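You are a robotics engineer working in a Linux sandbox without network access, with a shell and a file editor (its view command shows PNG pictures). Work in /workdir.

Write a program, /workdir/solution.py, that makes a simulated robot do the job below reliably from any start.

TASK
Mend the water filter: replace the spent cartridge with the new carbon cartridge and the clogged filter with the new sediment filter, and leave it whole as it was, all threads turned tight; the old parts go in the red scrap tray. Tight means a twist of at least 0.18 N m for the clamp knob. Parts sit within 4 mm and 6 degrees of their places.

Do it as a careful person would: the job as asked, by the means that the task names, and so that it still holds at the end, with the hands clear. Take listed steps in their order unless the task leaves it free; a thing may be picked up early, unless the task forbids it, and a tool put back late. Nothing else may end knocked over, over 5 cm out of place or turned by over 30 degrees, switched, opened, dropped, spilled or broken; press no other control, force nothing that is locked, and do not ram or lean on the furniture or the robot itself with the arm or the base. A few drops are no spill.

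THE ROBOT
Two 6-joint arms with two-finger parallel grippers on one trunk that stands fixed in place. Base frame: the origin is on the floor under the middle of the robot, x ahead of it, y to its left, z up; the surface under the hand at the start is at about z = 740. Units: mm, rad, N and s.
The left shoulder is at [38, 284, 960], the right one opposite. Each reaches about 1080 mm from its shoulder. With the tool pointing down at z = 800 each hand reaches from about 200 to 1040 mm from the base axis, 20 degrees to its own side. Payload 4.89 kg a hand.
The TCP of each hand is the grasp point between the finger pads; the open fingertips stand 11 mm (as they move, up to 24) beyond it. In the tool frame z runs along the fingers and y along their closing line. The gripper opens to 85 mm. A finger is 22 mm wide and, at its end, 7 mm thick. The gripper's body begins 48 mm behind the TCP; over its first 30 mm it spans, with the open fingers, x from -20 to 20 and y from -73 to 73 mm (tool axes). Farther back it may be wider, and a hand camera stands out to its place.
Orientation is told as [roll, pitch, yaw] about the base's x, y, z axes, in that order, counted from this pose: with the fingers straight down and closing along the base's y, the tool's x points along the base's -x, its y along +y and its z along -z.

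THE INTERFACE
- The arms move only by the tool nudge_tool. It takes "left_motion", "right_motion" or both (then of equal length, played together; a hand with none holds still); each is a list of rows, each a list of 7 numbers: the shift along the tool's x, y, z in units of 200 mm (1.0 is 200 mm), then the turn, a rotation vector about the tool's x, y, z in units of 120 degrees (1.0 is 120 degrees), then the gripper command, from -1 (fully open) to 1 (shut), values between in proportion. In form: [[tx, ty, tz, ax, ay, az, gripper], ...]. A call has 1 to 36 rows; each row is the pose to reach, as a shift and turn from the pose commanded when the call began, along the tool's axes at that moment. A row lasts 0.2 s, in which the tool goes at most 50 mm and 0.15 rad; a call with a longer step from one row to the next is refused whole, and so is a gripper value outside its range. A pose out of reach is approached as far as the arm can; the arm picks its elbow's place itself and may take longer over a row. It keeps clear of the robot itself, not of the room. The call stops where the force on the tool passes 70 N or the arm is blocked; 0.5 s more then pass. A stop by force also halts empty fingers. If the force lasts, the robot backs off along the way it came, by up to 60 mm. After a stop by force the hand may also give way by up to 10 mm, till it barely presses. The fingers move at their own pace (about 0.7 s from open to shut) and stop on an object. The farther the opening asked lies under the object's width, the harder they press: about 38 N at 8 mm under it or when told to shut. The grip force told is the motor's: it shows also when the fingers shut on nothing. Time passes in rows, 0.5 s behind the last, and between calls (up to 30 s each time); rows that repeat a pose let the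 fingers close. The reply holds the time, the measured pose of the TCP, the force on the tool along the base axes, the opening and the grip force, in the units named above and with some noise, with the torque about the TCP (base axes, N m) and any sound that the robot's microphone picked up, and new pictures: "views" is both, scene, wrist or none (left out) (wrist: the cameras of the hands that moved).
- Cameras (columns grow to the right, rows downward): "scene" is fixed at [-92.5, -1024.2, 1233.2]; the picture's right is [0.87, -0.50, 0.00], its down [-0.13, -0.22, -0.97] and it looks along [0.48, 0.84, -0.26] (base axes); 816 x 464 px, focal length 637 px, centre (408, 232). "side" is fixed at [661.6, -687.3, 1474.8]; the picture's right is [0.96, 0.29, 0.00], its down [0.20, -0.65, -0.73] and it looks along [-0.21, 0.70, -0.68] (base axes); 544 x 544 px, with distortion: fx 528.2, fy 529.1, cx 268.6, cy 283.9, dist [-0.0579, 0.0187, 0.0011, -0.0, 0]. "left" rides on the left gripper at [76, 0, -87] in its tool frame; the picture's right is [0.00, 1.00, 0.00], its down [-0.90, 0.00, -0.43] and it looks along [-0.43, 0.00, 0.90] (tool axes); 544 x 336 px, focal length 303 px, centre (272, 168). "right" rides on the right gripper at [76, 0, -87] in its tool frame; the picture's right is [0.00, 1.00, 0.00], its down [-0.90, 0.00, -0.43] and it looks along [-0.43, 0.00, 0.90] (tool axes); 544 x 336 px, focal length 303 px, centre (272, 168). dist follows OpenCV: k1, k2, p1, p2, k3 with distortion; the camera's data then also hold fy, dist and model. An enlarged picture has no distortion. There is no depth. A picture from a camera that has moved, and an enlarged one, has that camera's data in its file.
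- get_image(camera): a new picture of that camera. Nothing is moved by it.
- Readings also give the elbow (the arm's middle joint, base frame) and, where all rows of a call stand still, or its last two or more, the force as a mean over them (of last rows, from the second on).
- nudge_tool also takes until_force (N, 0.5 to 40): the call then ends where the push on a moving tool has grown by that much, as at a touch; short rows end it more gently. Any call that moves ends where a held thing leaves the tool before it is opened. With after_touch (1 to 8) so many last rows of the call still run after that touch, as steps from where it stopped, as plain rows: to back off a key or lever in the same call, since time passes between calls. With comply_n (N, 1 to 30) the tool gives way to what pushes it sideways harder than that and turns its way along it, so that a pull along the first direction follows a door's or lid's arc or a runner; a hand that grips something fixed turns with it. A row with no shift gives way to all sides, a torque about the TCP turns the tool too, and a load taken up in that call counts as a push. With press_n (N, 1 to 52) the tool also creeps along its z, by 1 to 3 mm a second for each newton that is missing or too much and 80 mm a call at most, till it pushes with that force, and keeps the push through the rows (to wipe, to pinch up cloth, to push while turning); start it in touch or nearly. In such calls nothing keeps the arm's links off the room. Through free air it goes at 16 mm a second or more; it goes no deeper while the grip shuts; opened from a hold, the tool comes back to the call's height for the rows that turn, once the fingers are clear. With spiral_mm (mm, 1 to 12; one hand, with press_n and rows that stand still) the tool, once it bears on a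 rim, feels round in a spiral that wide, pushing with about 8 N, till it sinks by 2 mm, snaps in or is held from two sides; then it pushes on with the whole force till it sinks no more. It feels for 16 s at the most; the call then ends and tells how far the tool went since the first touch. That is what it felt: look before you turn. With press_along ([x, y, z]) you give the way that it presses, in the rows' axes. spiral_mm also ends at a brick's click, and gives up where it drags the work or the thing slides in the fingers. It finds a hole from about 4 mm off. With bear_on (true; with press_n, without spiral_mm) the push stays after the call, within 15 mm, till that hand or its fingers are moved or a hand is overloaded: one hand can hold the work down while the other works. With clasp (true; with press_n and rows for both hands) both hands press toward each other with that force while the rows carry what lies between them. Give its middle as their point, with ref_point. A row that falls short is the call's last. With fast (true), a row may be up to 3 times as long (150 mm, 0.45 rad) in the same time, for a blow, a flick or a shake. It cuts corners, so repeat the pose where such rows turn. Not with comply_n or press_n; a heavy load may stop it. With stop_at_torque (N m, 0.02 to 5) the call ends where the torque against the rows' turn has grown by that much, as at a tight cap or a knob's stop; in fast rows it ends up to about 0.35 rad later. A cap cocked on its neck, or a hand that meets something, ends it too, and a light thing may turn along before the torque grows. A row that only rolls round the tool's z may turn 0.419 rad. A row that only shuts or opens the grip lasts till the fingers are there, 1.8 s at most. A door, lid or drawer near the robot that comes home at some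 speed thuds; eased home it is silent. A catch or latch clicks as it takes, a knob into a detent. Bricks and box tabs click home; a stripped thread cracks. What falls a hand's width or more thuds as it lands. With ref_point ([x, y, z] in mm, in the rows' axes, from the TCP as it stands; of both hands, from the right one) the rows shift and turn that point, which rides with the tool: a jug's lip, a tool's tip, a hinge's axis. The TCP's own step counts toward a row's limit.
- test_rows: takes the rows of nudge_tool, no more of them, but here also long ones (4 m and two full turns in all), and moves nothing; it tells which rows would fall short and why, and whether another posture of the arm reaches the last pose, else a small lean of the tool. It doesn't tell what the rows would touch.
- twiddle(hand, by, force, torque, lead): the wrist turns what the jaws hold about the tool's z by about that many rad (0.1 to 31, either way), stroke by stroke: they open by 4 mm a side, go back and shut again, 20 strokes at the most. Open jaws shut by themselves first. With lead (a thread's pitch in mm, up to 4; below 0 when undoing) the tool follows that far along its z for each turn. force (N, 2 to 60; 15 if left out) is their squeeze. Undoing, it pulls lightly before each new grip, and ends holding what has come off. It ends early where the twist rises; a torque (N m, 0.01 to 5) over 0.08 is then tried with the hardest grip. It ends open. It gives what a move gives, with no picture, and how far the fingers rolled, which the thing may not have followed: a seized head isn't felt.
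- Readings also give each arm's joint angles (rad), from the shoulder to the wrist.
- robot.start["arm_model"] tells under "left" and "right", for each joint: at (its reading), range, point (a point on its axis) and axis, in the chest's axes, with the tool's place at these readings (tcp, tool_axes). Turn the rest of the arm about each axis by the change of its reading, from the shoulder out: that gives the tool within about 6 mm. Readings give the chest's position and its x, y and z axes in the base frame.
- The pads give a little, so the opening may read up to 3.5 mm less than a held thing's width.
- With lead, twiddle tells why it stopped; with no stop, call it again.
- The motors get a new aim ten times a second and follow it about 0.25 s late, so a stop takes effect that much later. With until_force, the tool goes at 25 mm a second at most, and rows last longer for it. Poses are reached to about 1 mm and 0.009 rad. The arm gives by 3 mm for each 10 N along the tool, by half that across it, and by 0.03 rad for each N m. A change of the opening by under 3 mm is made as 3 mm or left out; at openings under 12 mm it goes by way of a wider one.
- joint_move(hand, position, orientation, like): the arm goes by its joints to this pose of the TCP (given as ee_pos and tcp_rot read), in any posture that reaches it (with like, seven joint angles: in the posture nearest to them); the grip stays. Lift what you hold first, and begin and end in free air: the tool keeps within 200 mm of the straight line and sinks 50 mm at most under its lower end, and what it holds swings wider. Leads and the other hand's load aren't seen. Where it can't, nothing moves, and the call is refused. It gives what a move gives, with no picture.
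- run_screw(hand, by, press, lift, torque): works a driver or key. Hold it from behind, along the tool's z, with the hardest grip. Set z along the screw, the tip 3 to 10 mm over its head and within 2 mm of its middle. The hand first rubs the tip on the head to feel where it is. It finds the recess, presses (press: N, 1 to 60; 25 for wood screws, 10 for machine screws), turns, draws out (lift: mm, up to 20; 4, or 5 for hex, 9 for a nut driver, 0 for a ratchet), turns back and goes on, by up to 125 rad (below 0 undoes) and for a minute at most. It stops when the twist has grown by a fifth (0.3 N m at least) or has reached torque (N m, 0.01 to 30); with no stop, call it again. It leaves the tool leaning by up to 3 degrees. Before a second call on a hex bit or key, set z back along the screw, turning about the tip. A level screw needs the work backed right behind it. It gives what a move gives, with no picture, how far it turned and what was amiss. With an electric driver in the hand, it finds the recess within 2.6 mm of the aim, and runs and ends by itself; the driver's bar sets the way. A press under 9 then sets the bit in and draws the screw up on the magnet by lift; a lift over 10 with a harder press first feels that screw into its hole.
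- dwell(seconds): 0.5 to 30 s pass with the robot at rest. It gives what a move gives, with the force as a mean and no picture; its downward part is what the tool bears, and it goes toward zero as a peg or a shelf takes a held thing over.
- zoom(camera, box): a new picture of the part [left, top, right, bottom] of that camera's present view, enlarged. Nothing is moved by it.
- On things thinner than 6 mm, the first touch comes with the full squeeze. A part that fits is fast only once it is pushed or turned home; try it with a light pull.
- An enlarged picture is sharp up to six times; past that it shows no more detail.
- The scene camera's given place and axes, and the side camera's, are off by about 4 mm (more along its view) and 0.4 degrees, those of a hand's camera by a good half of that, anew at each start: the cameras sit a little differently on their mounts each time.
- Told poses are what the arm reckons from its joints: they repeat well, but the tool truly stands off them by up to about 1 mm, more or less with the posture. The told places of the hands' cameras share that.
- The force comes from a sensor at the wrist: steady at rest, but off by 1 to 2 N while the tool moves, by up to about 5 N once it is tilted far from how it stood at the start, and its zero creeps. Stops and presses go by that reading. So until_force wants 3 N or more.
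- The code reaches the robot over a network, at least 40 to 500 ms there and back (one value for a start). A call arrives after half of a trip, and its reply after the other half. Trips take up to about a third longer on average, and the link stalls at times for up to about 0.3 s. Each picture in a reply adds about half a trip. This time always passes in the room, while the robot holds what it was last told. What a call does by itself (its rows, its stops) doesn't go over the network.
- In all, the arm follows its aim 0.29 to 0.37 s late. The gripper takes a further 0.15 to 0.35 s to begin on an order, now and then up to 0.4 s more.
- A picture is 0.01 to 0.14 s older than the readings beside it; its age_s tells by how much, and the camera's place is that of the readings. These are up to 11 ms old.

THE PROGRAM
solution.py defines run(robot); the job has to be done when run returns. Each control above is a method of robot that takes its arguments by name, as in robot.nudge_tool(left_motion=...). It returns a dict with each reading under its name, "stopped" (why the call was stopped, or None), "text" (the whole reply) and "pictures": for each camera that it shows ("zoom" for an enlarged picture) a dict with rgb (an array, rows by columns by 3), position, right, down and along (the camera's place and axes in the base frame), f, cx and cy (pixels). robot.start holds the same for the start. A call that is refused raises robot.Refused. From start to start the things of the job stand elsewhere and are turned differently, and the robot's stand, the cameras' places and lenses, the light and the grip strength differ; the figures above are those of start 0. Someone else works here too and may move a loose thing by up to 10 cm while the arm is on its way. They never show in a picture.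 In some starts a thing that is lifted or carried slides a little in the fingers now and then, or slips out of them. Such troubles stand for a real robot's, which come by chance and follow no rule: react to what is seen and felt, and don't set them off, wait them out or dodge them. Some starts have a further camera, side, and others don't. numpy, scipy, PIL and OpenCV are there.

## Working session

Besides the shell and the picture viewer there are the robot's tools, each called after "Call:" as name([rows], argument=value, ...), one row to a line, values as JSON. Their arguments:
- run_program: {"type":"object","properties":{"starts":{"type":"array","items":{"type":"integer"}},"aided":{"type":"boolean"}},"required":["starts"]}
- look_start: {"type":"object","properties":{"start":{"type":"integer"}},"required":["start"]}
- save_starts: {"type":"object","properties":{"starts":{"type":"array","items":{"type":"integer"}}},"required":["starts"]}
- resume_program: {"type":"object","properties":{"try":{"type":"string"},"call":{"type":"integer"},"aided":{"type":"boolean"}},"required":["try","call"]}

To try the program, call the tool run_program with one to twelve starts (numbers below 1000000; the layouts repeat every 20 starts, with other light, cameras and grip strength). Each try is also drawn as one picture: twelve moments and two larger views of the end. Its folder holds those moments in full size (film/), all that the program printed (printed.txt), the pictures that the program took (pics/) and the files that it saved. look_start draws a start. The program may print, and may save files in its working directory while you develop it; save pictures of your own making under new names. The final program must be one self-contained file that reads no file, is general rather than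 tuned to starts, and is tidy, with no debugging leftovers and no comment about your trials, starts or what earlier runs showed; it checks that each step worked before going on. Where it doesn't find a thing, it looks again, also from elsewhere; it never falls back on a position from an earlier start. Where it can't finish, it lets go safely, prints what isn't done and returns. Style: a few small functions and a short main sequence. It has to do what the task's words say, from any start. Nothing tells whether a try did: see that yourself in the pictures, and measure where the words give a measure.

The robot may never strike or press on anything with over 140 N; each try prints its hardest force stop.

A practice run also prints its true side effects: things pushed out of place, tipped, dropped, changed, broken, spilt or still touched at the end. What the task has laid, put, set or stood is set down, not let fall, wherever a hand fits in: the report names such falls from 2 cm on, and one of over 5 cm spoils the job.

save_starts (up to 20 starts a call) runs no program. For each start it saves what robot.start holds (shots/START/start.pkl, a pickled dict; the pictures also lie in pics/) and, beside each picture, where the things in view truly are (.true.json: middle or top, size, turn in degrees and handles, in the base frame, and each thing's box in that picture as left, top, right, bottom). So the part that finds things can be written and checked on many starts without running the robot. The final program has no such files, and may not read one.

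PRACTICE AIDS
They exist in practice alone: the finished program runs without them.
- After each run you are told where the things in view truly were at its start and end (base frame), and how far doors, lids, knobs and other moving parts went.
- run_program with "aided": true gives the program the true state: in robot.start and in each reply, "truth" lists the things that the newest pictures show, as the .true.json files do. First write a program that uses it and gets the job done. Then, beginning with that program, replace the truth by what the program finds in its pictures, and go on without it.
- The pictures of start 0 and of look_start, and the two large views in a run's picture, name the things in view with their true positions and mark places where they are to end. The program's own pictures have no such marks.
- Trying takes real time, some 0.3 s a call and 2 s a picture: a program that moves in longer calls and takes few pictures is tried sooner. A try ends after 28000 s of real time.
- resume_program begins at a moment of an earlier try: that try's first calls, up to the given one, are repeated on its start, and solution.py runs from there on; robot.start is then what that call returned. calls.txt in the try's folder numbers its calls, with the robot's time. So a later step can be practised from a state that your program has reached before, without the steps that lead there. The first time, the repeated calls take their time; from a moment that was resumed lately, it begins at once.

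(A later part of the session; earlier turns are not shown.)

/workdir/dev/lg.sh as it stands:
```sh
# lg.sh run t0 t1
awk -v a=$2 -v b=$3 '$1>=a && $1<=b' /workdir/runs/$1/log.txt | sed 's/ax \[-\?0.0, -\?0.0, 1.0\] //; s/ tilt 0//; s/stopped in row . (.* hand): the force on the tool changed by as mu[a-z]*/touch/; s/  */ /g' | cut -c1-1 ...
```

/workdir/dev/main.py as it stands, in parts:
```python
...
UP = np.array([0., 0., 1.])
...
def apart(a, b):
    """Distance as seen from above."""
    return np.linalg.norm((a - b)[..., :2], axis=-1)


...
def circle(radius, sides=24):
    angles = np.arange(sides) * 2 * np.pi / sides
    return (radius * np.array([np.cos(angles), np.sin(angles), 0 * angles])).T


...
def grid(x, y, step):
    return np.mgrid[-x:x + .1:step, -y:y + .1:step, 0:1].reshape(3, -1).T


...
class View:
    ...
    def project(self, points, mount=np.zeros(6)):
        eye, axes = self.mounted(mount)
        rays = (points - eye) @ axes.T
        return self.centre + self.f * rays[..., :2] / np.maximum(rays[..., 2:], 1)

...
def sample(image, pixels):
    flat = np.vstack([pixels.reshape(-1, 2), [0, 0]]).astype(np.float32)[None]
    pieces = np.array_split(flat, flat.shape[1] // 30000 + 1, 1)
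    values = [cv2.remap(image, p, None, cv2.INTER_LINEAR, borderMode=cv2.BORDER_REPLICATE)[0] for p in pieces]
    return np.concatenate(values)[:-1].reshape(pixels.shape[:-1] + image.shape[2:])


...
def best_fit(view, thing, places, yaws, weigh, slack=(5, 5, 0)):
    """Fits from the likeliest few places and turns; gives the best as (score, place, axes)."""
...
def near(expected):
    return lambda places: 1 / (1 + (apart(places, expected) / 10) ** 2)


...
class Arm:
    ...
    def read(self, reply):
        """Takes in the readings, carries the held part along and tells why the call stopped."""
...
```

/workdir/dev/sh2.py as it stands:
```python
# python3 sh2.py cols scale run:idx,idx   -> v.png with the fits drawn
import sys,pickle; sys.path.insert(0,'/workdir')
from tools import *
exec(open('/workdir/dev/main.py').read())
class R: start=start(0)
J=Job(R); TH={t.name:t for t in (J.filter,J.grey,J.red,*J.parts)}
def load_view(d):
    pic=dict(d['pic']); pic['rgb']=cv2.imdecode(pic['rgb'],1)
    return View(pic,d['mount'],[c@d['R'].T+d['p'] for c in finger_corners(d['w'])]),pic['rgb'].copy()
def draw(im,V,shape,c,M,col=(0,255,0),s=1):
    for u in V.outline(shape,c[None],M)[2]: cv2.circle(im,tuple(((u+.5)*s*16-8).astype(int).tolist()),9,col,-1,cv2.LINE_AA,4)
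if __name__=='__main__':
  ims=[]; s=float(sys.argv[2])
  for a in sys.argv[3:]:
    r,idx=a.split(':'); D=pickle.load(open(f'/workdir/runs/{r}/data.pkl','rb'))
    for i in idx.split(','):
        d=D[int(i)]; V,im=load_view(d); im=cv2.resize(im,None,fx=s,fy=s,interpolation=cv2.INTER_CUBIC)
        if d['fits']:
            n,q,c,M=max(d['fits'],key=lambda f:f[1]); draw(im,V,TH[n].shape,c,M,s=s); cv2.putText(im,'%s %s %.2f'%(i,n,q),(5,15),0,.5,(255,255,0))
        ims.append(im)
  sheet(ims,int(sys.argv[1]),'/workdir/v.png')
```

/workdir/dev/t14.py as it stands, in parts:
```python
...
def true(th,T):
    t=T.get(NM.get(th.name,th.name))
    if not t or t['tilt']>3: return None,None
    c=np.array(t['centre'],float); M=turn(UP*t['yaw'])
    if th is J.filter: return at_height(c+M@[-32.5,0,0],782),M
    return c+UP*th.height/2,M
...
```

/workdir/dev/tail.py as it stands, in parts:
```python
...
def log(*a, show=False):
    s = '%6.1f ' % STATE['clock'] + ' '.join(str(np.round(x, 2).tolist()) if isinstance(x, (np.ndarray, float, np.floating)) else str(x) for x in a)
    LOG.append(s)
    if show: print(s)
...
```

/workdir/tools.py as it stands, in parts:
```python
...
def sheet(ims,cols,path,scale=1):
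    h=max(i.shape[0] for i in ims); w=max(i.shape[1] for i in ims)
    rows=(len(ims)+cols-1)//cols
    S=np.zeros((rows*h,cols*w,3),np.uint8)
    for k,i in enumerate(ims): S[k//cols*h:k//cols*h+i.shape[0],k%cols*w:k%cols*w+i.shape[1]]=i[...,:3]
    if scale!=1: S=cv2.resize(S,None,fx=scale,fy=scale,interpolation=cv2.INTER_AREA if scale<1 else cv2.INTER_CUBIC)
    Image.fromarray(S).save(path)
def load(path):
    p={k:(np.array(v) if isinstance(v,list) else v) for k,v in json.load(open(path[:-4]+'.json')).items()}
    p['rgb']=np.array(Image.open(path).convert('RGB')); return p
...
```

Call:
run_program(starts=[22,26,35,37,39,27,28,29], aided=true)

```text
start 22: the program ran to its end; ended at 886 s after 304 calls; force stops 0; side effects: none; picture: runs/017_start22/film.png
truly, at the start (base frame, mm): water filter middle [445.0, 45.0, 827.0], turned -93.0 degrees; carbon cartridge middle [547.0, 251.0, 781.0], turned -93.0 degrees; sediment filter middle [552.0, 340.0, 765.0], turned -93.0 degrees; clear housing middle [447.0, 77.0, 834.0], turned -93.0 degrees; clamp knob middle [447.0, 77.0, 909.0], turned -93.0 degrees; spent cartridge middle [447.0, 77.0, 807.0], turned -93.0 degrees; clogged filter middle [447.0, 77.0, 866.0], turned -93.0 degrees; filter scrap top [488.0, -256.0, 744.0], turned -111.0 degrees; red scrap tray middle [488.0, -256.0, 755.0], turned -111.0 degrees; grey tray middle [629.0, 291.0, 747.0], turned -93.0 degrees
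truly, at the end (base frame, mm): water filter middle [445.0, 45.0, 827.0], turned -93.0 degrees; carbon cartridge middle [448.0, 77.0, 807.0], turned -135.0 degrees; sediment filter middle [447.0, 77.0, 866.0], turned -82.0 degrees; clear housing middle [446.0, 78.0, 834.0], turned -93.0 degrees; clamp knob middle [447.0, 77.0, 909.0], turned -96.0 degrees; spent cartridge middle [501.0, -224.0, 781.0], turned -51.0 degrees; clogged filter middle [472.0, -294.0, 765.0], turned -33.0 degrees; filter scrap top [488.0, -256.0, 744.0], turned -111.0 degrees; red scrap tray middle [488.0, -256.0, 755.0], turned -111.0 degrees
The filter is mended.

start 26: the program ran to its end; ended at 833 s after 428 calls; force stops 0; side effects: none; picture: runs/017_start26/film.png
truly, at the start (base frame, mm): water filter middle [704.0, -26.0, 827.0], turned -119.0 degrees; carbon cartridge middle [560.0, 203.0, 781.0], turned -78.0 degrees; sediment filter middle [541.0, 291.0, 765.0], turned -78.0 degrees; clear housing middle [720.0, 2.0, 834.0], turned -119.0 degrees; clamp knob middle [720.0, 2.0, 909.0], turned -119.0 degrees; spent cartridge middle [720.0, 2.0, 807.0], turned -119.0 degrees; clogged filter middle [720.0, 2.0, 866.0], turned -119.0 degrees; filter scrap top [687.0, -269.0, 744.0], turned -55.0 degrees; grey tray middle [629.0, 264.0, 747.0], turned -78.0 degrees
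truly, at the end (base frame, mm): water filter middle [704.0, -26.0, 827.0], turned -119.0 degrees; carbon cartridge middle [720.0, 4.0, 807.0], turned -63.0 degrees; sediment filter middle [719.0, 3.0, 866.0], turned -119.0 degrees; clear housing middle [719.0, 2.0, 834.0], turned -120.0 degrees; clamp knob middle [389.0, 572.0, 751.0], turned 131.0 degrees; spent cartridge middle [666.0, -240.0, 781.0], turned -129.0 degrees; clogged filter middle [710.0, -299.0, 765.0], turned -180.0 degrees; filter scrap top [687.0, -269.0, 744.0], turned -55.0 degrees
 502.0 TROUBLE the sediment filter is not between the fingers
 632.7 TROUBLE the clamp knob is stuck
 654.6 TROUBLE something is in the way on the grey tray
 710.0    stop left stopped in row 5 (left hand): the held thing left the tool; the comman [521.5, 354.8, 971.5] [0.3, -0.3, -2.6]
 710.0 TROUBLE the clamp knob slipped out of the fingers
 773.2 TROUBLE the clamp knob was not found
 783.6 TROUBLE the clamp knob is not where it was
 815.7 TROUBLE the grip on the clamp knob failed
Not done, because the grip on the clamp knob failed: close filter

start 35: the program ran to its end; ended at 537 s after 251 calls; force stops 0; side effects: filter spent is still touched; picture: runs/017_start35/film.png
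truly, at the start (base frame, mm): water filter middle [526.0, 4.0, 827.0], turned -79.0 degrees; carbon cartridge middle [488.0, 222.0, 781.0], turned -83.0 degrees; sediment filter middle [478.0, 311.0, 765.0], turned -83.0 degrees; clear housing middle [519.0, 36.0, 834.0], turned -79.0 degrees; clamp knob middle [519.0, 36.0, 909.0], turned -79.0 degrees; spent cartridge middle [519.0, 36.0, 807.0], turned -79.0 degrees; clogged filter middle [519.0, 36.0, 866.0], turned -79.0 degrees; filter scrap top [544.0, -224.0, 744.0], turned -102.0 degrees; red scrap tray middle [544.0, -224.0, 755.0], turned -102.0 degrees; leaflet middle [801.0, -81.0, 873.0], turned -77.0 degrees; grey tray middle [563.0, 276.0, 747.0], turned -83.0 degrees
truly, at the end (base frame, mm): water filter middle [526.0, 4.0, 827.0], turned -79.0 degrees; carbon cartridge middle [196.0, 187.0, 762.0], turned 20.0 degrees; sediment filter middle [479.0, 315.0, 765.0], turned -89.0 degrees; clear housing middle [561.0, 303.0, 808.0], turned -79.0 degrees; clamp knob middle [639.0, 282.0, 755.0], turned -78.0 degrees; spent cartridge middle [561.0, -198.0, 965.0], turned -31.0 degrees; clogged filter middle [535.0, -258.0, 765.0], turned -15.0 degrees; filter scrap top [544.0, -224.0, 744.0], turned -102.0 degrees; red scrap tray middle [544.0, -224.0, 755.0], turned -102.0 degrees; leaflet middle [801.0, -81.0, 873.0], turned -77.0 degrees
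 446.9    stop left stopped in row 5 (left hand): the held thing left the tool; the comman [487.1, 221.4, 990.8] [1.6, -4.6, -0.3]
 446.9 TROUBLE the carbon cartridge slipped out of the fingers
 472.5    stop left stopped in row 5 (left hand): the held thing left the tool; the comman [548.9, -191.0, 994.8] [0.5, -5.2, 0.2]
 472.5 TROUBLE the carbon cartridge slipped out of the fingers
 500.0 TROUBLE the left arm did not get to its place
 504.8 TROUBLE the left arm did not get to its place
 508.7 TROUBLE the left arm did not get to its place
 513.4 TROUBLE the left arm did not get to its place
 517.3 TROUBLE the left arm did not get to its place
 522.0 TROUBLE the left arm did not get to its place
 525.9 TROUBLE the left arm did not get to its place
 530.6 TROUBLE the left arm did not get to its place
 534.5 TROUBLE the left arm did not get to its place
Not done, because the left arm did not get to its place: fit new parts, close filter

start 37: the program ran to its end; ended at 1082 s after 440 calls; force stops 0; side effects: none; picture: runs/017_start37/film.png
truly, at the start (base frame, mm): water filter middle [757.0, 35.0, 827.0], turned -120.0 degrees; carbon cartridge middle [609.0, 266.0, 781.0], turned -92.0 degrees; sediment filter middle [612.0, 356.0, 765.0], turned -92.0 degrees; clear housing middle [774.0, 63.0, 834.0], turned -120.0 degrees; clamp knob middle [774.0, 63.0, 909.0], turned -120.0 degrees; spent cartridge middle [774.0, 63.0, 807.0], turned -120.0 degrees; clogged filter middle [774.0, 63.0, 866.0], turned -120.0 degrees; filter scrap top [678.0, -245.0, 744.0], turned -99.0 degrees; red scrap tray middle [678.0, -245.0, 755.0], turned -99.0 degrees
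truly, at the end (base frame, mm): water filter middle [760.0, 38.0, 827.0], turned -116.0 degrees; carbon cartridge middle [773.0, 69.0, 807.0], turned -143.0 degrees; sediment filter middle [774.0, 68.0, 866.0], turned -157.0 degrees; clear housing middle [774.0, 68.0, 834.0], turned -121.0 degrees; clamp knob middle [774.0, 68.0, 909.0], turned 148.0 degrees; spent cartridge middle [681.0, -212.0, 781.0], turned -31.0 degrees; clogged filter middle [669.0, -282.0, 765.0], turned -73.0 degrees; filter scrap top [678.0, -245.0, 744.0], turned -99.0 degrees
 738.6 TROUBLE the grip on the clamp knob failed
 769.0 TROUBLE something is in the way of the fingers at the clamp knob
The filter is mended.

start 39: the program ran to its end; ended at 1082 s after 449 calls; force stops 0; side effects: none; picture: runs/017_start39/film.png
truly, at the start (base frame, mm): water filter middle [628.0, -44.0, 827.0], turned -66.0 degrees; carbon cartridge middle [587.0, 227.0, 781.0], turned -100.0 degrees; sediment filter middle [603.0, 316.0, 765.0], turned -100.0 degrees; clear housing middle [615.0, -15.0, 834.0], turned -66.0 degrees; clamp knob middle [615.0, -15.0, 909.0], turned -66.0 degrees; spent cartridge middle [615.0, -15.0, 807.0], turned -66.0 degrees; clogged filter middle [615.0, -15.0, 866.0], turned -66.0 degrees; filter scrap top [669.0, -310.0, 744.0], turned -57.0 degrees; red scrap tray middle [669.0, -310.0, 755.0], turned -57.0 degrees
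truly, at the end (base frame, mm): water filter middle [627.0, -44.0, 827.0], turned -67.0 degrees; carbon cartridge middle [615.0, -15.0, 807.0], turned -153.0 degrees; sediment filter middle [615.0, -15.0, 866.0], turned -131.0 degrees; clear housing middle [614.0, -14.0, 834.0], turned -75.0 degrees; clamp knob middle [592.0, -9.0, 913.0], turned 161.0 degrees; spent cartridge middle [650.0, -279.0, 781.0], turned -107.0 degrees; clogged filter middle [689.0, -341.0, 765.0], turned -114.0 degrees; filter scrap top [669.0, -310.0, 744.0], turned -57.0 degrees
 594.0 TROUBLE the clamp knob is stuck
 950.5 TROUBLE the clamp knob is not tight
 969.8 TROUBLE the clamp knob is not where it was
 997.0 TROUBLE the clamp knob is not between the fingers
1024.9 TROUBLE the clamp knob is not between the fingers
1073.8 TROUBLE the clamp knob slipped out of the fingers
Not done, because the clamp knob slipped out of the fingers: close filter

start 27: the program ran to its end; ended at 814 s after 282 calls; force stops 0; side effects: none; picture: runs/017_start27/film.png
truly, at the start (base frame, mm): water filter middle [676.0, -29.0, 827.0], turned -68.0 degrees; carbon cartridge middle [576.0, 188.0, 781.0], turned -99.0 degrees; sediment filter middle [590.0, 277.0, 765.0], turned -99.0 degrees; clear housing middle [664.0, 1.0, 834.0], turned -68.0 degrees; clamp knob middle [664.0, 1.0, 909.0], turned -68.0 degrees; spent cartridge middle [664.0, 1.0, 807.0], turned -68.0 degrees; clogged filter middle [664.0, 1.0, 866.0], turned -68.0 degrees; filter scrap top [598.0, -288.0, 744.0], turned -96.0 degrees; grey tray middle [662.0, 220.0, 747.0], turned -99.0 degrees; red scrap tray middle [598.0, -288.0, 755.0], turned -96.0 degrees
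truly, at the end (base frame, mm): water filter middle [676.0, -29.0, 827.0], turned -68.0 degrees; carbon cartridge middle [664.0, 1.0, 807.0], turned -147.0 degrees; sediment filter middle [662.0, 1.0, 866.0], turned -105.0 degrees; clear housing middle [663.0, 2.0, 834.0], turned -68.0 degrees; clamp knob middle [664.0, 1.0, 909.0], turned -95.0 degrees; spent cartridge middle [597.0, -249.0, 781.0], turned -13.0 degrees; clogged filter middle [591.0, -322.0, 765.0], turned -13.0 degrees; filter scrap top [598.0, -288.0, 744.0], turned -96.0 degrees
The filter is mended.

start 28: the program ran to its end; ended at 859 s after 310 calls; force stops 0; side effects: none; picture: runs/017_start28/film.png
truly, at the start (base frame, mm): water filter middle [469.0, 3.0, 827.0], turned -67.0 degrees; carbon cartridge middle [490.0, 236.0, 781.0], turned -101.0 degrees; sediment filter middle [506.0, 325.0, 765.0], turned -101.0 degrees; clear housing middle [457.0, 33.0, 834.0], turned -67.0 degrees; clamp knob middle [457.0, 33.0, 909.0], turned -67.0 degrees; spent cartridge middle [457.0, 33.0, 807.0], turned -67.0 degrees; clogged filter middle [457.0, 33.0, 866.0], turned -67.0 degrees; filter scrap top [584.0, -243.0, 744.0], turned -54.0 degrees; grey tray middle [577.0, 266.0, 747.0], turned -101.0 degrees; red scrap tray middle [584.0, -243.0, 755.0], turned -54.0 degrees
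truly, at the end (base frame, mm): water filter middle [469.0, 3.0, 827.0], turned -68.0 degrees; carbon cartridge middle [458.0, 34.0, 807.0], turned -138.0 degrees; sediment filter middle [458.0, 33.0, 866.0], turned -54.0 degrees; clear housing middle [458.0, 34.0, 834.0], turned -69.0 degrees; clamp knob middle [457.0, 33.0, 909.0], turned -96.0 degrees; spent cartridge middle [563.0, -216.0, 781.0], turned -109.0 degrees; clogged filter middle [607.0, -273.0, 765.0], turned -109.0 degrees; filter scrap top [584.0, -243.0, 744.0], turned -54.0 degrees
 473.6 TROUBLE the carbon cartridge is not where it was
The filter is mended.

start 29: the program ran to its end; ended at 837 s after 286 calls; force stops 0; side effects: none; picture: runs/017_start29/film.png
truly, at the start (base frame, mm): water filter middle [502.0, -16.0, 827.0], turned -100.0 degrees; carbon cartridge middle [493.0, 207.0, 781.0], turned -79.0 degrees; sediment filter middle [477.0, 295.0, 765.0], turned -79.0 degrees; clear housing middle [508.0, 16.0, 834.0], turned -100.0 degrees; clamp knob middle [508.0, 16.0, 909.0], turned -100.0 degrees; spent cartridge middle [508.0, 16.0, 807.0], turned -100.0 degrees; clogged filter middle [508.0, 16.0, 866.0], turned -100.0 degrees; filter scrap top [553.0, -251.0, 744.0], turned -101.0 degrees; red scrap tray middle [553.0, -251.0, 755.0], turned -101.0 degrees; grey tray middle [564.0, 266.0, 747.0], turned -79.0 degrees; leaflet middle [807.0, -94.0, 873.0], turned -95.0 degrees
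truly, at the end (base frame, mm): water filter middle [502.0, -16.0, 827.0], turned -100.0 degrees; carbon cartridge middle [507.0, 15.0, 807.0], turned -53.0 degrees; sediment filter middle [508.0, 16.0, 866.0], turned -80.0 degrees; clear housing middle [507.0, 16.0, 834.0], turned -99.0 degrees; clamp knob middle [508.0, 16.0, 909.0], turned -105.0 degrees; spent cartridge middle [554.0, -217.0, 781.0], turned -38.0 degrees; clogged filter middle [543.0, -285.0, 765.0], turned -88.0 degrees; filter scrap top [553.0, -251.0, 744.0], turned -101.0 degrees
The filter is mended.
```

```bash
cd /workdir; f() { sh dev/lg.sh $1 $2 $3 | sed 's/err \[/e[/; s/clamp knob/knob/; s/ ax \[[^]]*\]//' | cut -c1-120; }; echo 26; f 017_start26 612 712; echo 39; f 017_start39 575 640 | awk '!/#/ || ++n<14'; echo 35; f 017_start35 430 473; echo 37;  f 017_start37 720 770
```

```text
26
 615.6 #61 knob q 0.39 [609.16, 374.25, 767.0] e[-2.8, 1.2, 1.5] tilt 19
 615.6 pose [609.16, 374.24, 770.98] heading -14.99 room 13.86
 625.2 stop left touch [608.9, 374.0, 773.3] [-0.7, -0.6, 2.0]
 629.1 #62 knob q 0.1 [608.75, 373.66, 767.0] e[-3.3, 0.7, 1.5] tilt 19
 630.8 took knob [610.2, 373.3, 776.7] w 33.2 F [-6.4, -5.3, 26.6]
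 632.7 TROUBLE the knob is stuck
 644.9 #63 grey tray q 0.38 [583.24, 288.74, 754.0] e[-45.8, 23.7, 0.0]
 644.9 pose [524.94, 352.59, 776.7] heading -12.0 room 22.35
 648.5 #64 knob q 0.14 [523.45, 352.26, 863.36] e[-3.6, 1.3, 3.9] tilt 11
 648.5 #64 slide knob top over tcp -9.7 z 862.2 e[-3.0, 1.2, 2.7] tilt 11
 654.6 stop left touch [524.9, 353.2, 787.4] [-0.7, 0.5, 2.3]
 654.6 #65 knob q 0.25 [523.85, 352.3, 778.27] e[-3.1, 0.3, 2.8] tilt 10
 654.6 #65 slide knob top over tcp -9.13 z 778.27 e[-3.3, 1.4, 2.8] tilt 10
 654.6 TROUBLE something is in the way on the grey tray
 667.2 #66 grey tray q 0.36 [583.34, 290.58, 754.0] e[-45.7, 26.6, 0.0]
 667.2 pose [525.01, 354.31, 776.13] heading -17.83 room 23.64
 670.7 #67 knob q 0.2 [522.91, 355.4, 863.7] e[-3.1, 1.4, 4.2] tilt 10
 670.7 #67 slide knob top over tcp -8.5 z 863.7 e[-2.2, 1.3, 4.2] tilt 10
 677.2 stop left touch [524.8, 354.2, 780.0] [-0.4, 1.3, 2.8]
 685.9 #68 knob q 0.7 [523.32, 352.42, 767.0] e[-1.7, -0.6, 1.5] tilt 19
 685.9 #68 knob q 0.0 [718.59, 2.59, 921.0] e[193.6, -350.4, 155.5] tilt 19
 688.1 #69 knob q 0.42 [522.35, 354.01, 767.0] e[-2.6, 1.0, 1.5] tilt 19
 688.1 #69 knob q 0.0 [718.59, 2.59, 921.0] e[193.6, -350.4, 155.5] tilt 19
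 688.1 found knob [522.35, 354.01, 767.0] [0.0, 0.0, 1.0]
 688.1 pose [522.35, 354.01, 771.0] heading -14.51 room 17.09
 691.9 #70 knob q 0.31 [521.78, 354.4, 767.0] e[-3.2, 1.4, 1.5] tilt 19
 691.9 pose [521.78, 354.4, 771.0] heading -14.44 room 16.55
 700.7 #71 knob q 0.24 [523.15, 354.03, 767.0] e[-1.8, 1.0, 1.5] tilt 19
 706.4 took knob [521.5, 353.4, 772.1] w 31.7 F [-1.0, -2.4, 3.9]
 710.0 stop left stopped in row 5 (left hand): the held thing left the tool; the comman [521.5, 354.8, 971.5] [0.3, -0.3
 710.0 TROUBLE the knob slipped out of the fingers
39
 577.7 #59 knob q 0.29 [701.25, 363.1, 767.0] e[-0.7, 0.1, 1.5] tilt 19
 577.7 pose [701.25, 363.1, 771.0] heading -28.8 room 17.11
 590.4 #60 knob q 0.17 [701.46, 362.04, 767.0] e[-0.5, -1.0, 1.5] tilt 19
 592.2 took knob [701.1, 361.9, 776.4] w 30.7 F [-1.5, -4.7, 11.5]
 594.0 TROUBLE the knob is stuck
 605.6 #61 grey tray q 0.31 [649.22, 301.25, 754.0] e[-22.8, 39.2, 0.0]
 605.6 pose [618.23, 382.69, 776.39] heading -35.89 room 22.22
 609.3 #62 knob q 0.44 [616.68, 382.82, 867.3] e[0.7, -2.2, -1.2] tilt 2
 609.3 #62 slide knob top over tcp -4.3 z 867.3 e[2.1, -2.2, -1.2] tilt 2
 615.6 stop left touch [618.0, 382.8, 776.8] [0.5, -0.3, 2.3]
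 624.2 #63 knob q 0.77 [614.96, 385.43, 767.0] e[-2.0, -0.6, 1.5] tilt 17
 624.2 #63 knob q 0.0 [614.48, -16.48, 921.0] e[-2.5, -402.5, 155.5] tilt 17
 626.3 #64 knob q 0.6 [614.34, 386.08, 767.0] e[-2.7, 0.1, 1.5] tilt 17
 626.3 #64 knob q 0.0 [614.48, -16.48, 921.0] e[-2.5, -402.5, 155.5] tilt 17
 626.3 found knob [614.34, 386.08, 767.0] [0.0, 0.0, 1.0]
 626.3 pose [614.34, 386.08, 771.0] heading 22.12 room 16.87
 629.4 #65 knob q 0.47 [614.73, 385.82, 767.0] e[-2.3, -0.2, 1.5] tilt 17
 629.4 pose [614.73, 385.82, 771.0] heading -40.45 room 15.55
35
 432.9 pose [487.66, 221.53, 795.0] heading 42.0 room 22.15
 436.7 #40 carbon cartridge q 0.73 [486.86, 221.48, 819.0] e[-1.1, -0.5, 0.5]
 436.7 pose [486.86, 221.48, 795.0] heading 42.0 room 22.29
 441.5 #41 carbon cartridge q 0.88 [486.7, 221.69, 819.0] e[-1.3, -0.3, 0.5]
 443.2 took carbon cartridge [486.6, 221.6, 795.3] w 45.6 F [1.1, -5.6, 0.8]
 446.9 stop left stopped in row 5 (left hand): the held thing left the tool; the comman [487.1, 221.4, 990.8] [1.6, -4.6
 446.9 TROUBLE the carbon cartridge slipped out of the fingers
 451.7 #42 carbon cartridge q 0.22 [577.17, 323.14, 819.0] e[382.2, 136.1, 56.0] tilt 91
 451.7 #42 carbon cartridge q -0.05 [517.96, 36.79, 861.0] e[323.0, -150.2, 98.0] tilt 91
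 453.1 #43 carbon cartridge q 0.44 [552.11, -190.84, 819.0] e[355.1, -377.8, 56.0] tilt 91
 453.1 #43 carbon cartridge q -0.01 [516.82, 37.57, 845.0] e[319.8, -149.4, 82.0] tilt 91
 456.2 #44 carbon cartridge q 0.82 [549.97, -189.79, 819.0] e[354.0, -376.8, 57.0] tilt 90
 456.2 #44 carbon cartridge q 0.13 [518.32, 36.24, 845.0] e[322.3, -150.8, 83.0] tilt 90
 456.2 found carbon cartridge [549.97, -189.79, 819.0] [0.0, 0.0, 1.0]
 456.2 pose [549.97, -189.79, 795.0] heading 54.0 room 17.5
 460.4 #45 carbon cartridge q 0.78 [549.38, -190.94, 819.0] e[353.4, -377.9, 57.0] tilt 90
 460.4 pose [549.38, -190.94, 795.0] heading 54.0 room 18.59
 467.2 #46 carbon cartridge q 0.76 [549.26, -190.79, 819.0] e[353.3, -377.8, 57.0] tilt 90
 468.9 took carbon cartridge [549.4, -191.1, 794.7] w 45.6 F [0.2, -5.0, 0.4]
 472.5 stop left stopped in row 5 (left hand): the held thing left the tool; the comman [548.9, -191.0, 994.8] [0.5, -5.
 472.5 TROUBLE the carbon cartridge slipped out of the fingers
37
 720.0 #70 knob q 0.31 [702.73, 419.24, 767.0] e[-1.3, 1.2, 1.5] tilt 17
 720.0 pose [702.74, 419.24, 770.97] heading -17.56 room 15.4
 732.2 #71 knob q 0.25 [702.89, 418.99, 767.0] e[-1.1, 1.0, 1.5] tilt 17
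 738.6 TROUBLE the grip on the knob failed
 754.9 #72 knob q 0.59 [703.78, 424.39, 767.0] e[-0.2, 1.4, 1.5] tilt 18
 754.9 #72 knob q 0.0 [772.88, 68.94, 921.0] e[68.9, -354.1, 155.5] tilt 18
 757.5 #73 knob q 0.38 [705.86, 434.54, 767.0] e[1.9, 11.5, 1.5] tilt 18
 757.5 #73 knob q 0.0 [772.88, 68.94, 921.0] e[68.9, -354.1, 155.5] tilt 18
 757.5 found knob [705.86, 434.54, 767.0] [0.0, 0.0, 1.0]
 757.5 pose [705.86, 434.54, 771.0] heading 46.46 room 10.54
 762.3 #74 knob q 0.39 [706.01, 431.27, 767.0] e[2.0, 8.3, 1.5] tilt 18
 762.3 pose [706.01, 431.27, 771.0] heading 47.02 room 13.62
 769.0 stop left touch [706.1, 431.5, 774.4] [0.3, 0.0, 0.1]
 769.0 TROUBLE something is in the way of the fingers at the knob
```

```bash
cd /workdir
for r in 26 37 39 22; do grep "grey tray q" runs/017_start$r/log.txt | head -7 | sed 's/ax.*err//; s/  */ /g; s/grey tray//; s/, 754.0//; s/, 0.0. tilt 0//' | tr '\n' '|'; echo; done; cd dev; python3 sh2.py 3 .9 017_start26:19,26,27,28 017_start39:19,26
```

```text
 58.0 #18  q 0.39 [583.36, 289.41] [-45.6, 25.4| 60.7 #19  q 0.44 [585.63, 289.07] [-43.4, 25.1| 293.9 #25  q 0.39 [583.66, 288.74] [-45.3, 24.7| 338.5 #29  q 0.35 [583.8, 289.21] [-45.2, 25.2| 644.9 #63  q 0.38 [583.24, 288.74] [-45.8, 23.7| 667.2 #66  q 0.36 [583.34, 290.58] [-45.7, 26.6|
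 70.3 #19  q 0.5 [653.34, 344.23] [-37.7, 36.2| 73.7 #20  q 0.41 [654.31, 346.12] [-36.7, 38.1| 308.5 #26  q 0.42 [654.83, 346.66] [-36.2, 38.7| 358.0 #30  q 0.39 [654.73, 347.14] [-36.3, 39.1|
 55.3 #18  q 0.45 [640.07, 298.28] [-33.9, 40.3| 58.7 #19  q 0.4 [640.78, 297.7] [-33.2, 39.7| 288.2 #25  q 0.4 [644.19, 296.29] [-29.8, 38.3| 329.2 #29  q 0.38 [644.35, 299.14] [-29.7, 41.1| 605.6 #61  q 0.31 [649.22, 301.25] [-22.8, 39.2|
 64.6 #18  q 0.53 [628.35, 283.38] [-0.6, -7.6| 67.8 #19  q 0.64 [630.4, 281.95] [1.4, -9.1| 308.4 #25  q 0.46 [629.99, 280.96] [1.0, -10.0| 359.3 #29  q 0.2 [630.35, 281.61] [1.3, -9.4| 361.5 #30  q 0.45 [629.3, 283.99] [0.3, -7.0| 364.5 #31  q 0.53 [656.81, 291.85] [27.8, 0.9| 367.2 #32  q 0.35 [596.95, 317.54] [-32.1, 26.5|
```

View /workdir/v.png

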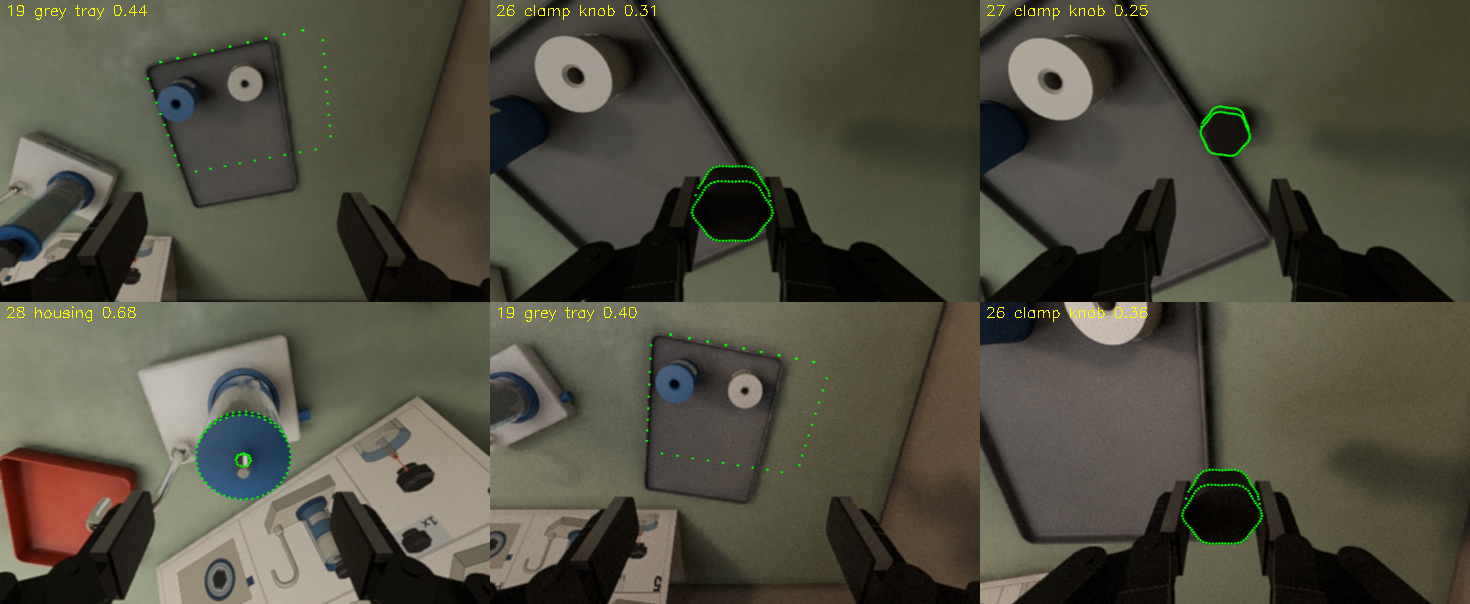

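```bash
cd /workdir/dev; cat > t16.py <<'E'
import sys; sys.argv=['x','01[34567]_*']
exec(open('t14.py').read().split("for f in sorted")[0])
S=defaultdict(list)
for f in sorted(glob.glob(f'../runs/{pat}/data.pkl')):
    k=0
    for i,d in enumerate(pickle.load(open(f,'rb'))[:75]):
        T={t['name']:t for t in d['truth'] or []}
        if not d['mount'].any() or not d['fits'] or 'tray' not in d['fits'][0][0]: continue
        th=TH[d['fits'][0][0]]; c0,M0=true(th,T)
        if c0 is not None and (d['w']>80 or '017' in f) and k<6 and apart(c0,d['p'])<250:
            V,im=load_view(d); S[th.name].append((V,c0,M0,d['w']>80,f[8:19]+':%d'%i)); k+=1; V.raw=V.rgb
def boost(rgb,k,g):
    l=np.log(rgb+6); m=l.mean(2,keepdims=True); return np.exp(g*(m-4.4)+4.4+k*(l-m))
def tsearch(V,th,places,yaws):
    tint=np.log(V.raw)@np.float32(th.tint).T
    def tinted(spots):
        inner,outer=(V.project(spots[:,None]+circle(th.radius*k,12)) for k in (.8,1.8))
        lead=sample(tint,inner)-np.median(sample(tint,outer),1,keepdims=True)
        return (np.clip(lead,0,1).min(2)*sample(V.free,inner)).mean(1)
    places=places[np.argsort(-tinted(places))[:400]]
    return best_fit(V,th,places,yaws,lambda s:np.minimum(2*tinted(s),1))
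if __name__=='__main__':
 for k,g in((1,1),(3,1),(4,.5),(6,.3)):
  for th in (J.grey,J.red):
    R=[]
    for V,c,M,empty,id in S[th.name]:
        V.rgb=boost(V.raw,k,g)
        q,p,ax=tsearch(V,th,grid(100,100,8)+c+[3,3,0],th.yaws) if empty else best_fit(V,th,c+[2,2,0]+grid(6,6,1.5),[M],near(c+[2,2,0]))
        R.append((q,apart(p,c),empty))
    R=np.array(R)
    for e in(1,0): r=R[R[:,2]==e]; print(k,g,th.name,e,len(r),'q',np.percentile(r[:,0],[0,10,50]).round(2),'err',np.percentile(r[:,1],[50,90,100]).round(1))
E
time python3 t16.py
```

```text
1 1 grey tray 1 43 q [0.33 0.36 0.46] err [ 6.1 29.8 64.6]
1 1 grey tray 0 15 q [0.26 0.29 0.36] err [2.9 4.2 6.1]
1 1 red tray 1 40 q [0.34 0.51 0.62] err [ 1.6  7.6 30.8]Traceback (most recent call last):
  File "/workdir/dev/t16.py", line 31, in <module>
    for e in(1,0): r=R[R[:,2]==e]; print(k,g,th.name,e,len(r),'q',np.percentile(r[:,0],[0,10,50]).round(2),'err',np.percentile(r[:,1],[50,90,100]).round(1))
                                                                  ~~~~~~~~~~~~~^^^^^^^^^^^^^^^^^^
    return _quantile_unchecked(
        a, q, axis, out, overwrite_input, method, keepdims, weights)
    return _ureduce(a,
                    func=_quantile_ureduce_func,
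    ...<5 lines>...
                    overwrite_input=overwrite_input,
                    method=method)
    r = func(a, **kwargs)
    result = _quantile(arr,
                       quantiles=q,
    ...<2 lines>...
                       out=out,
                       weights=wgt)
    slices_having_nans = np.isnan(arr[-1, ...])
                                  ~~~^^^^^^^^^
IndexError: index -1 is out of bounds for axis 0 with size 0

real	0m27.889s
user	0m27.682s
sys	0m0.314s
```

```bash
cd /workdir/dev; sed -i 's/for e in(1,0): r=R/for e in set(R[:,2]): r=R/; s/((1,1),(3,1),(4,.5),(6,.3))/((3,1),(4,.5),(6,.3))/' t16.py; time python3 t16.py 2>&1 | tail -12
```

```text
3 1 grey tray 0.0 15 q [0.3  0.32 0.4 ] err [2.3 3.4 3.8]
3 1 grey tray 1.0 43 q [0.32 0.37 0.51] err [ 6.3 49.5 56.1]
3 1 red tray 1.0 40 q [0.35 0.48 0.7 ] err [ 1.7 16.1 41.7]
4 0.5 grey tray 0.0 15 q [0.34 0.36 0.39] err [2.4 3.3 3.5]
4 0.5 grey tray 1.0 43 q [0.35 0.42 0.47] err [ 1.9 41.4 55.2]
4 0.5 red tray 1.0 40 q [0.41 0.51 0.81] err [ 1.4  2.6 25.7]
6 0.3 grey tray 0.0 15 q [0.36 0.39 0.43] err [1.9 3.7 3.7]
6 0.3 grey tray 1.0 43 q [0.34 0.41 0.49] err [ 1.8 44.8 55.2]
6 0.3 red tray 1.0 40 q [0.43 0.51 0.81] err [ 1.5  2.9 42.1]
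real	1m14.299s
user	1m14.167s
sys	0m0.271s
```

```bash
cd /workdir/dev; cat > t17.py <<'E'
exec(open('t16.py').read().split("if __name__=='__main__':\n for")[0])
ims=[]
for V,c,M,empty,id in S['grey tray'][::5][:12]:
    P=grid(150,190,1.25); u=V.project(P@M.T+c-UP*7).reshape(241,305,2).astype(np.float32)
    t=np.log(V.raw)@np.float32([11,-25,11]); t=cv2.remap(t,u,None,1); t=np.clip((t-np.median(t[:20]))*30+60,0,255)
    im=np.hstack([cv2.remap(V.raw,u,None,1)*1.5,np.dstack([t]*3)]).clip(0,255).astype(np.uint8); ims.append(im)
sheet(ims,3,'../v.png',.8)
E
python3 t17.py
```

```text
(no output)
```

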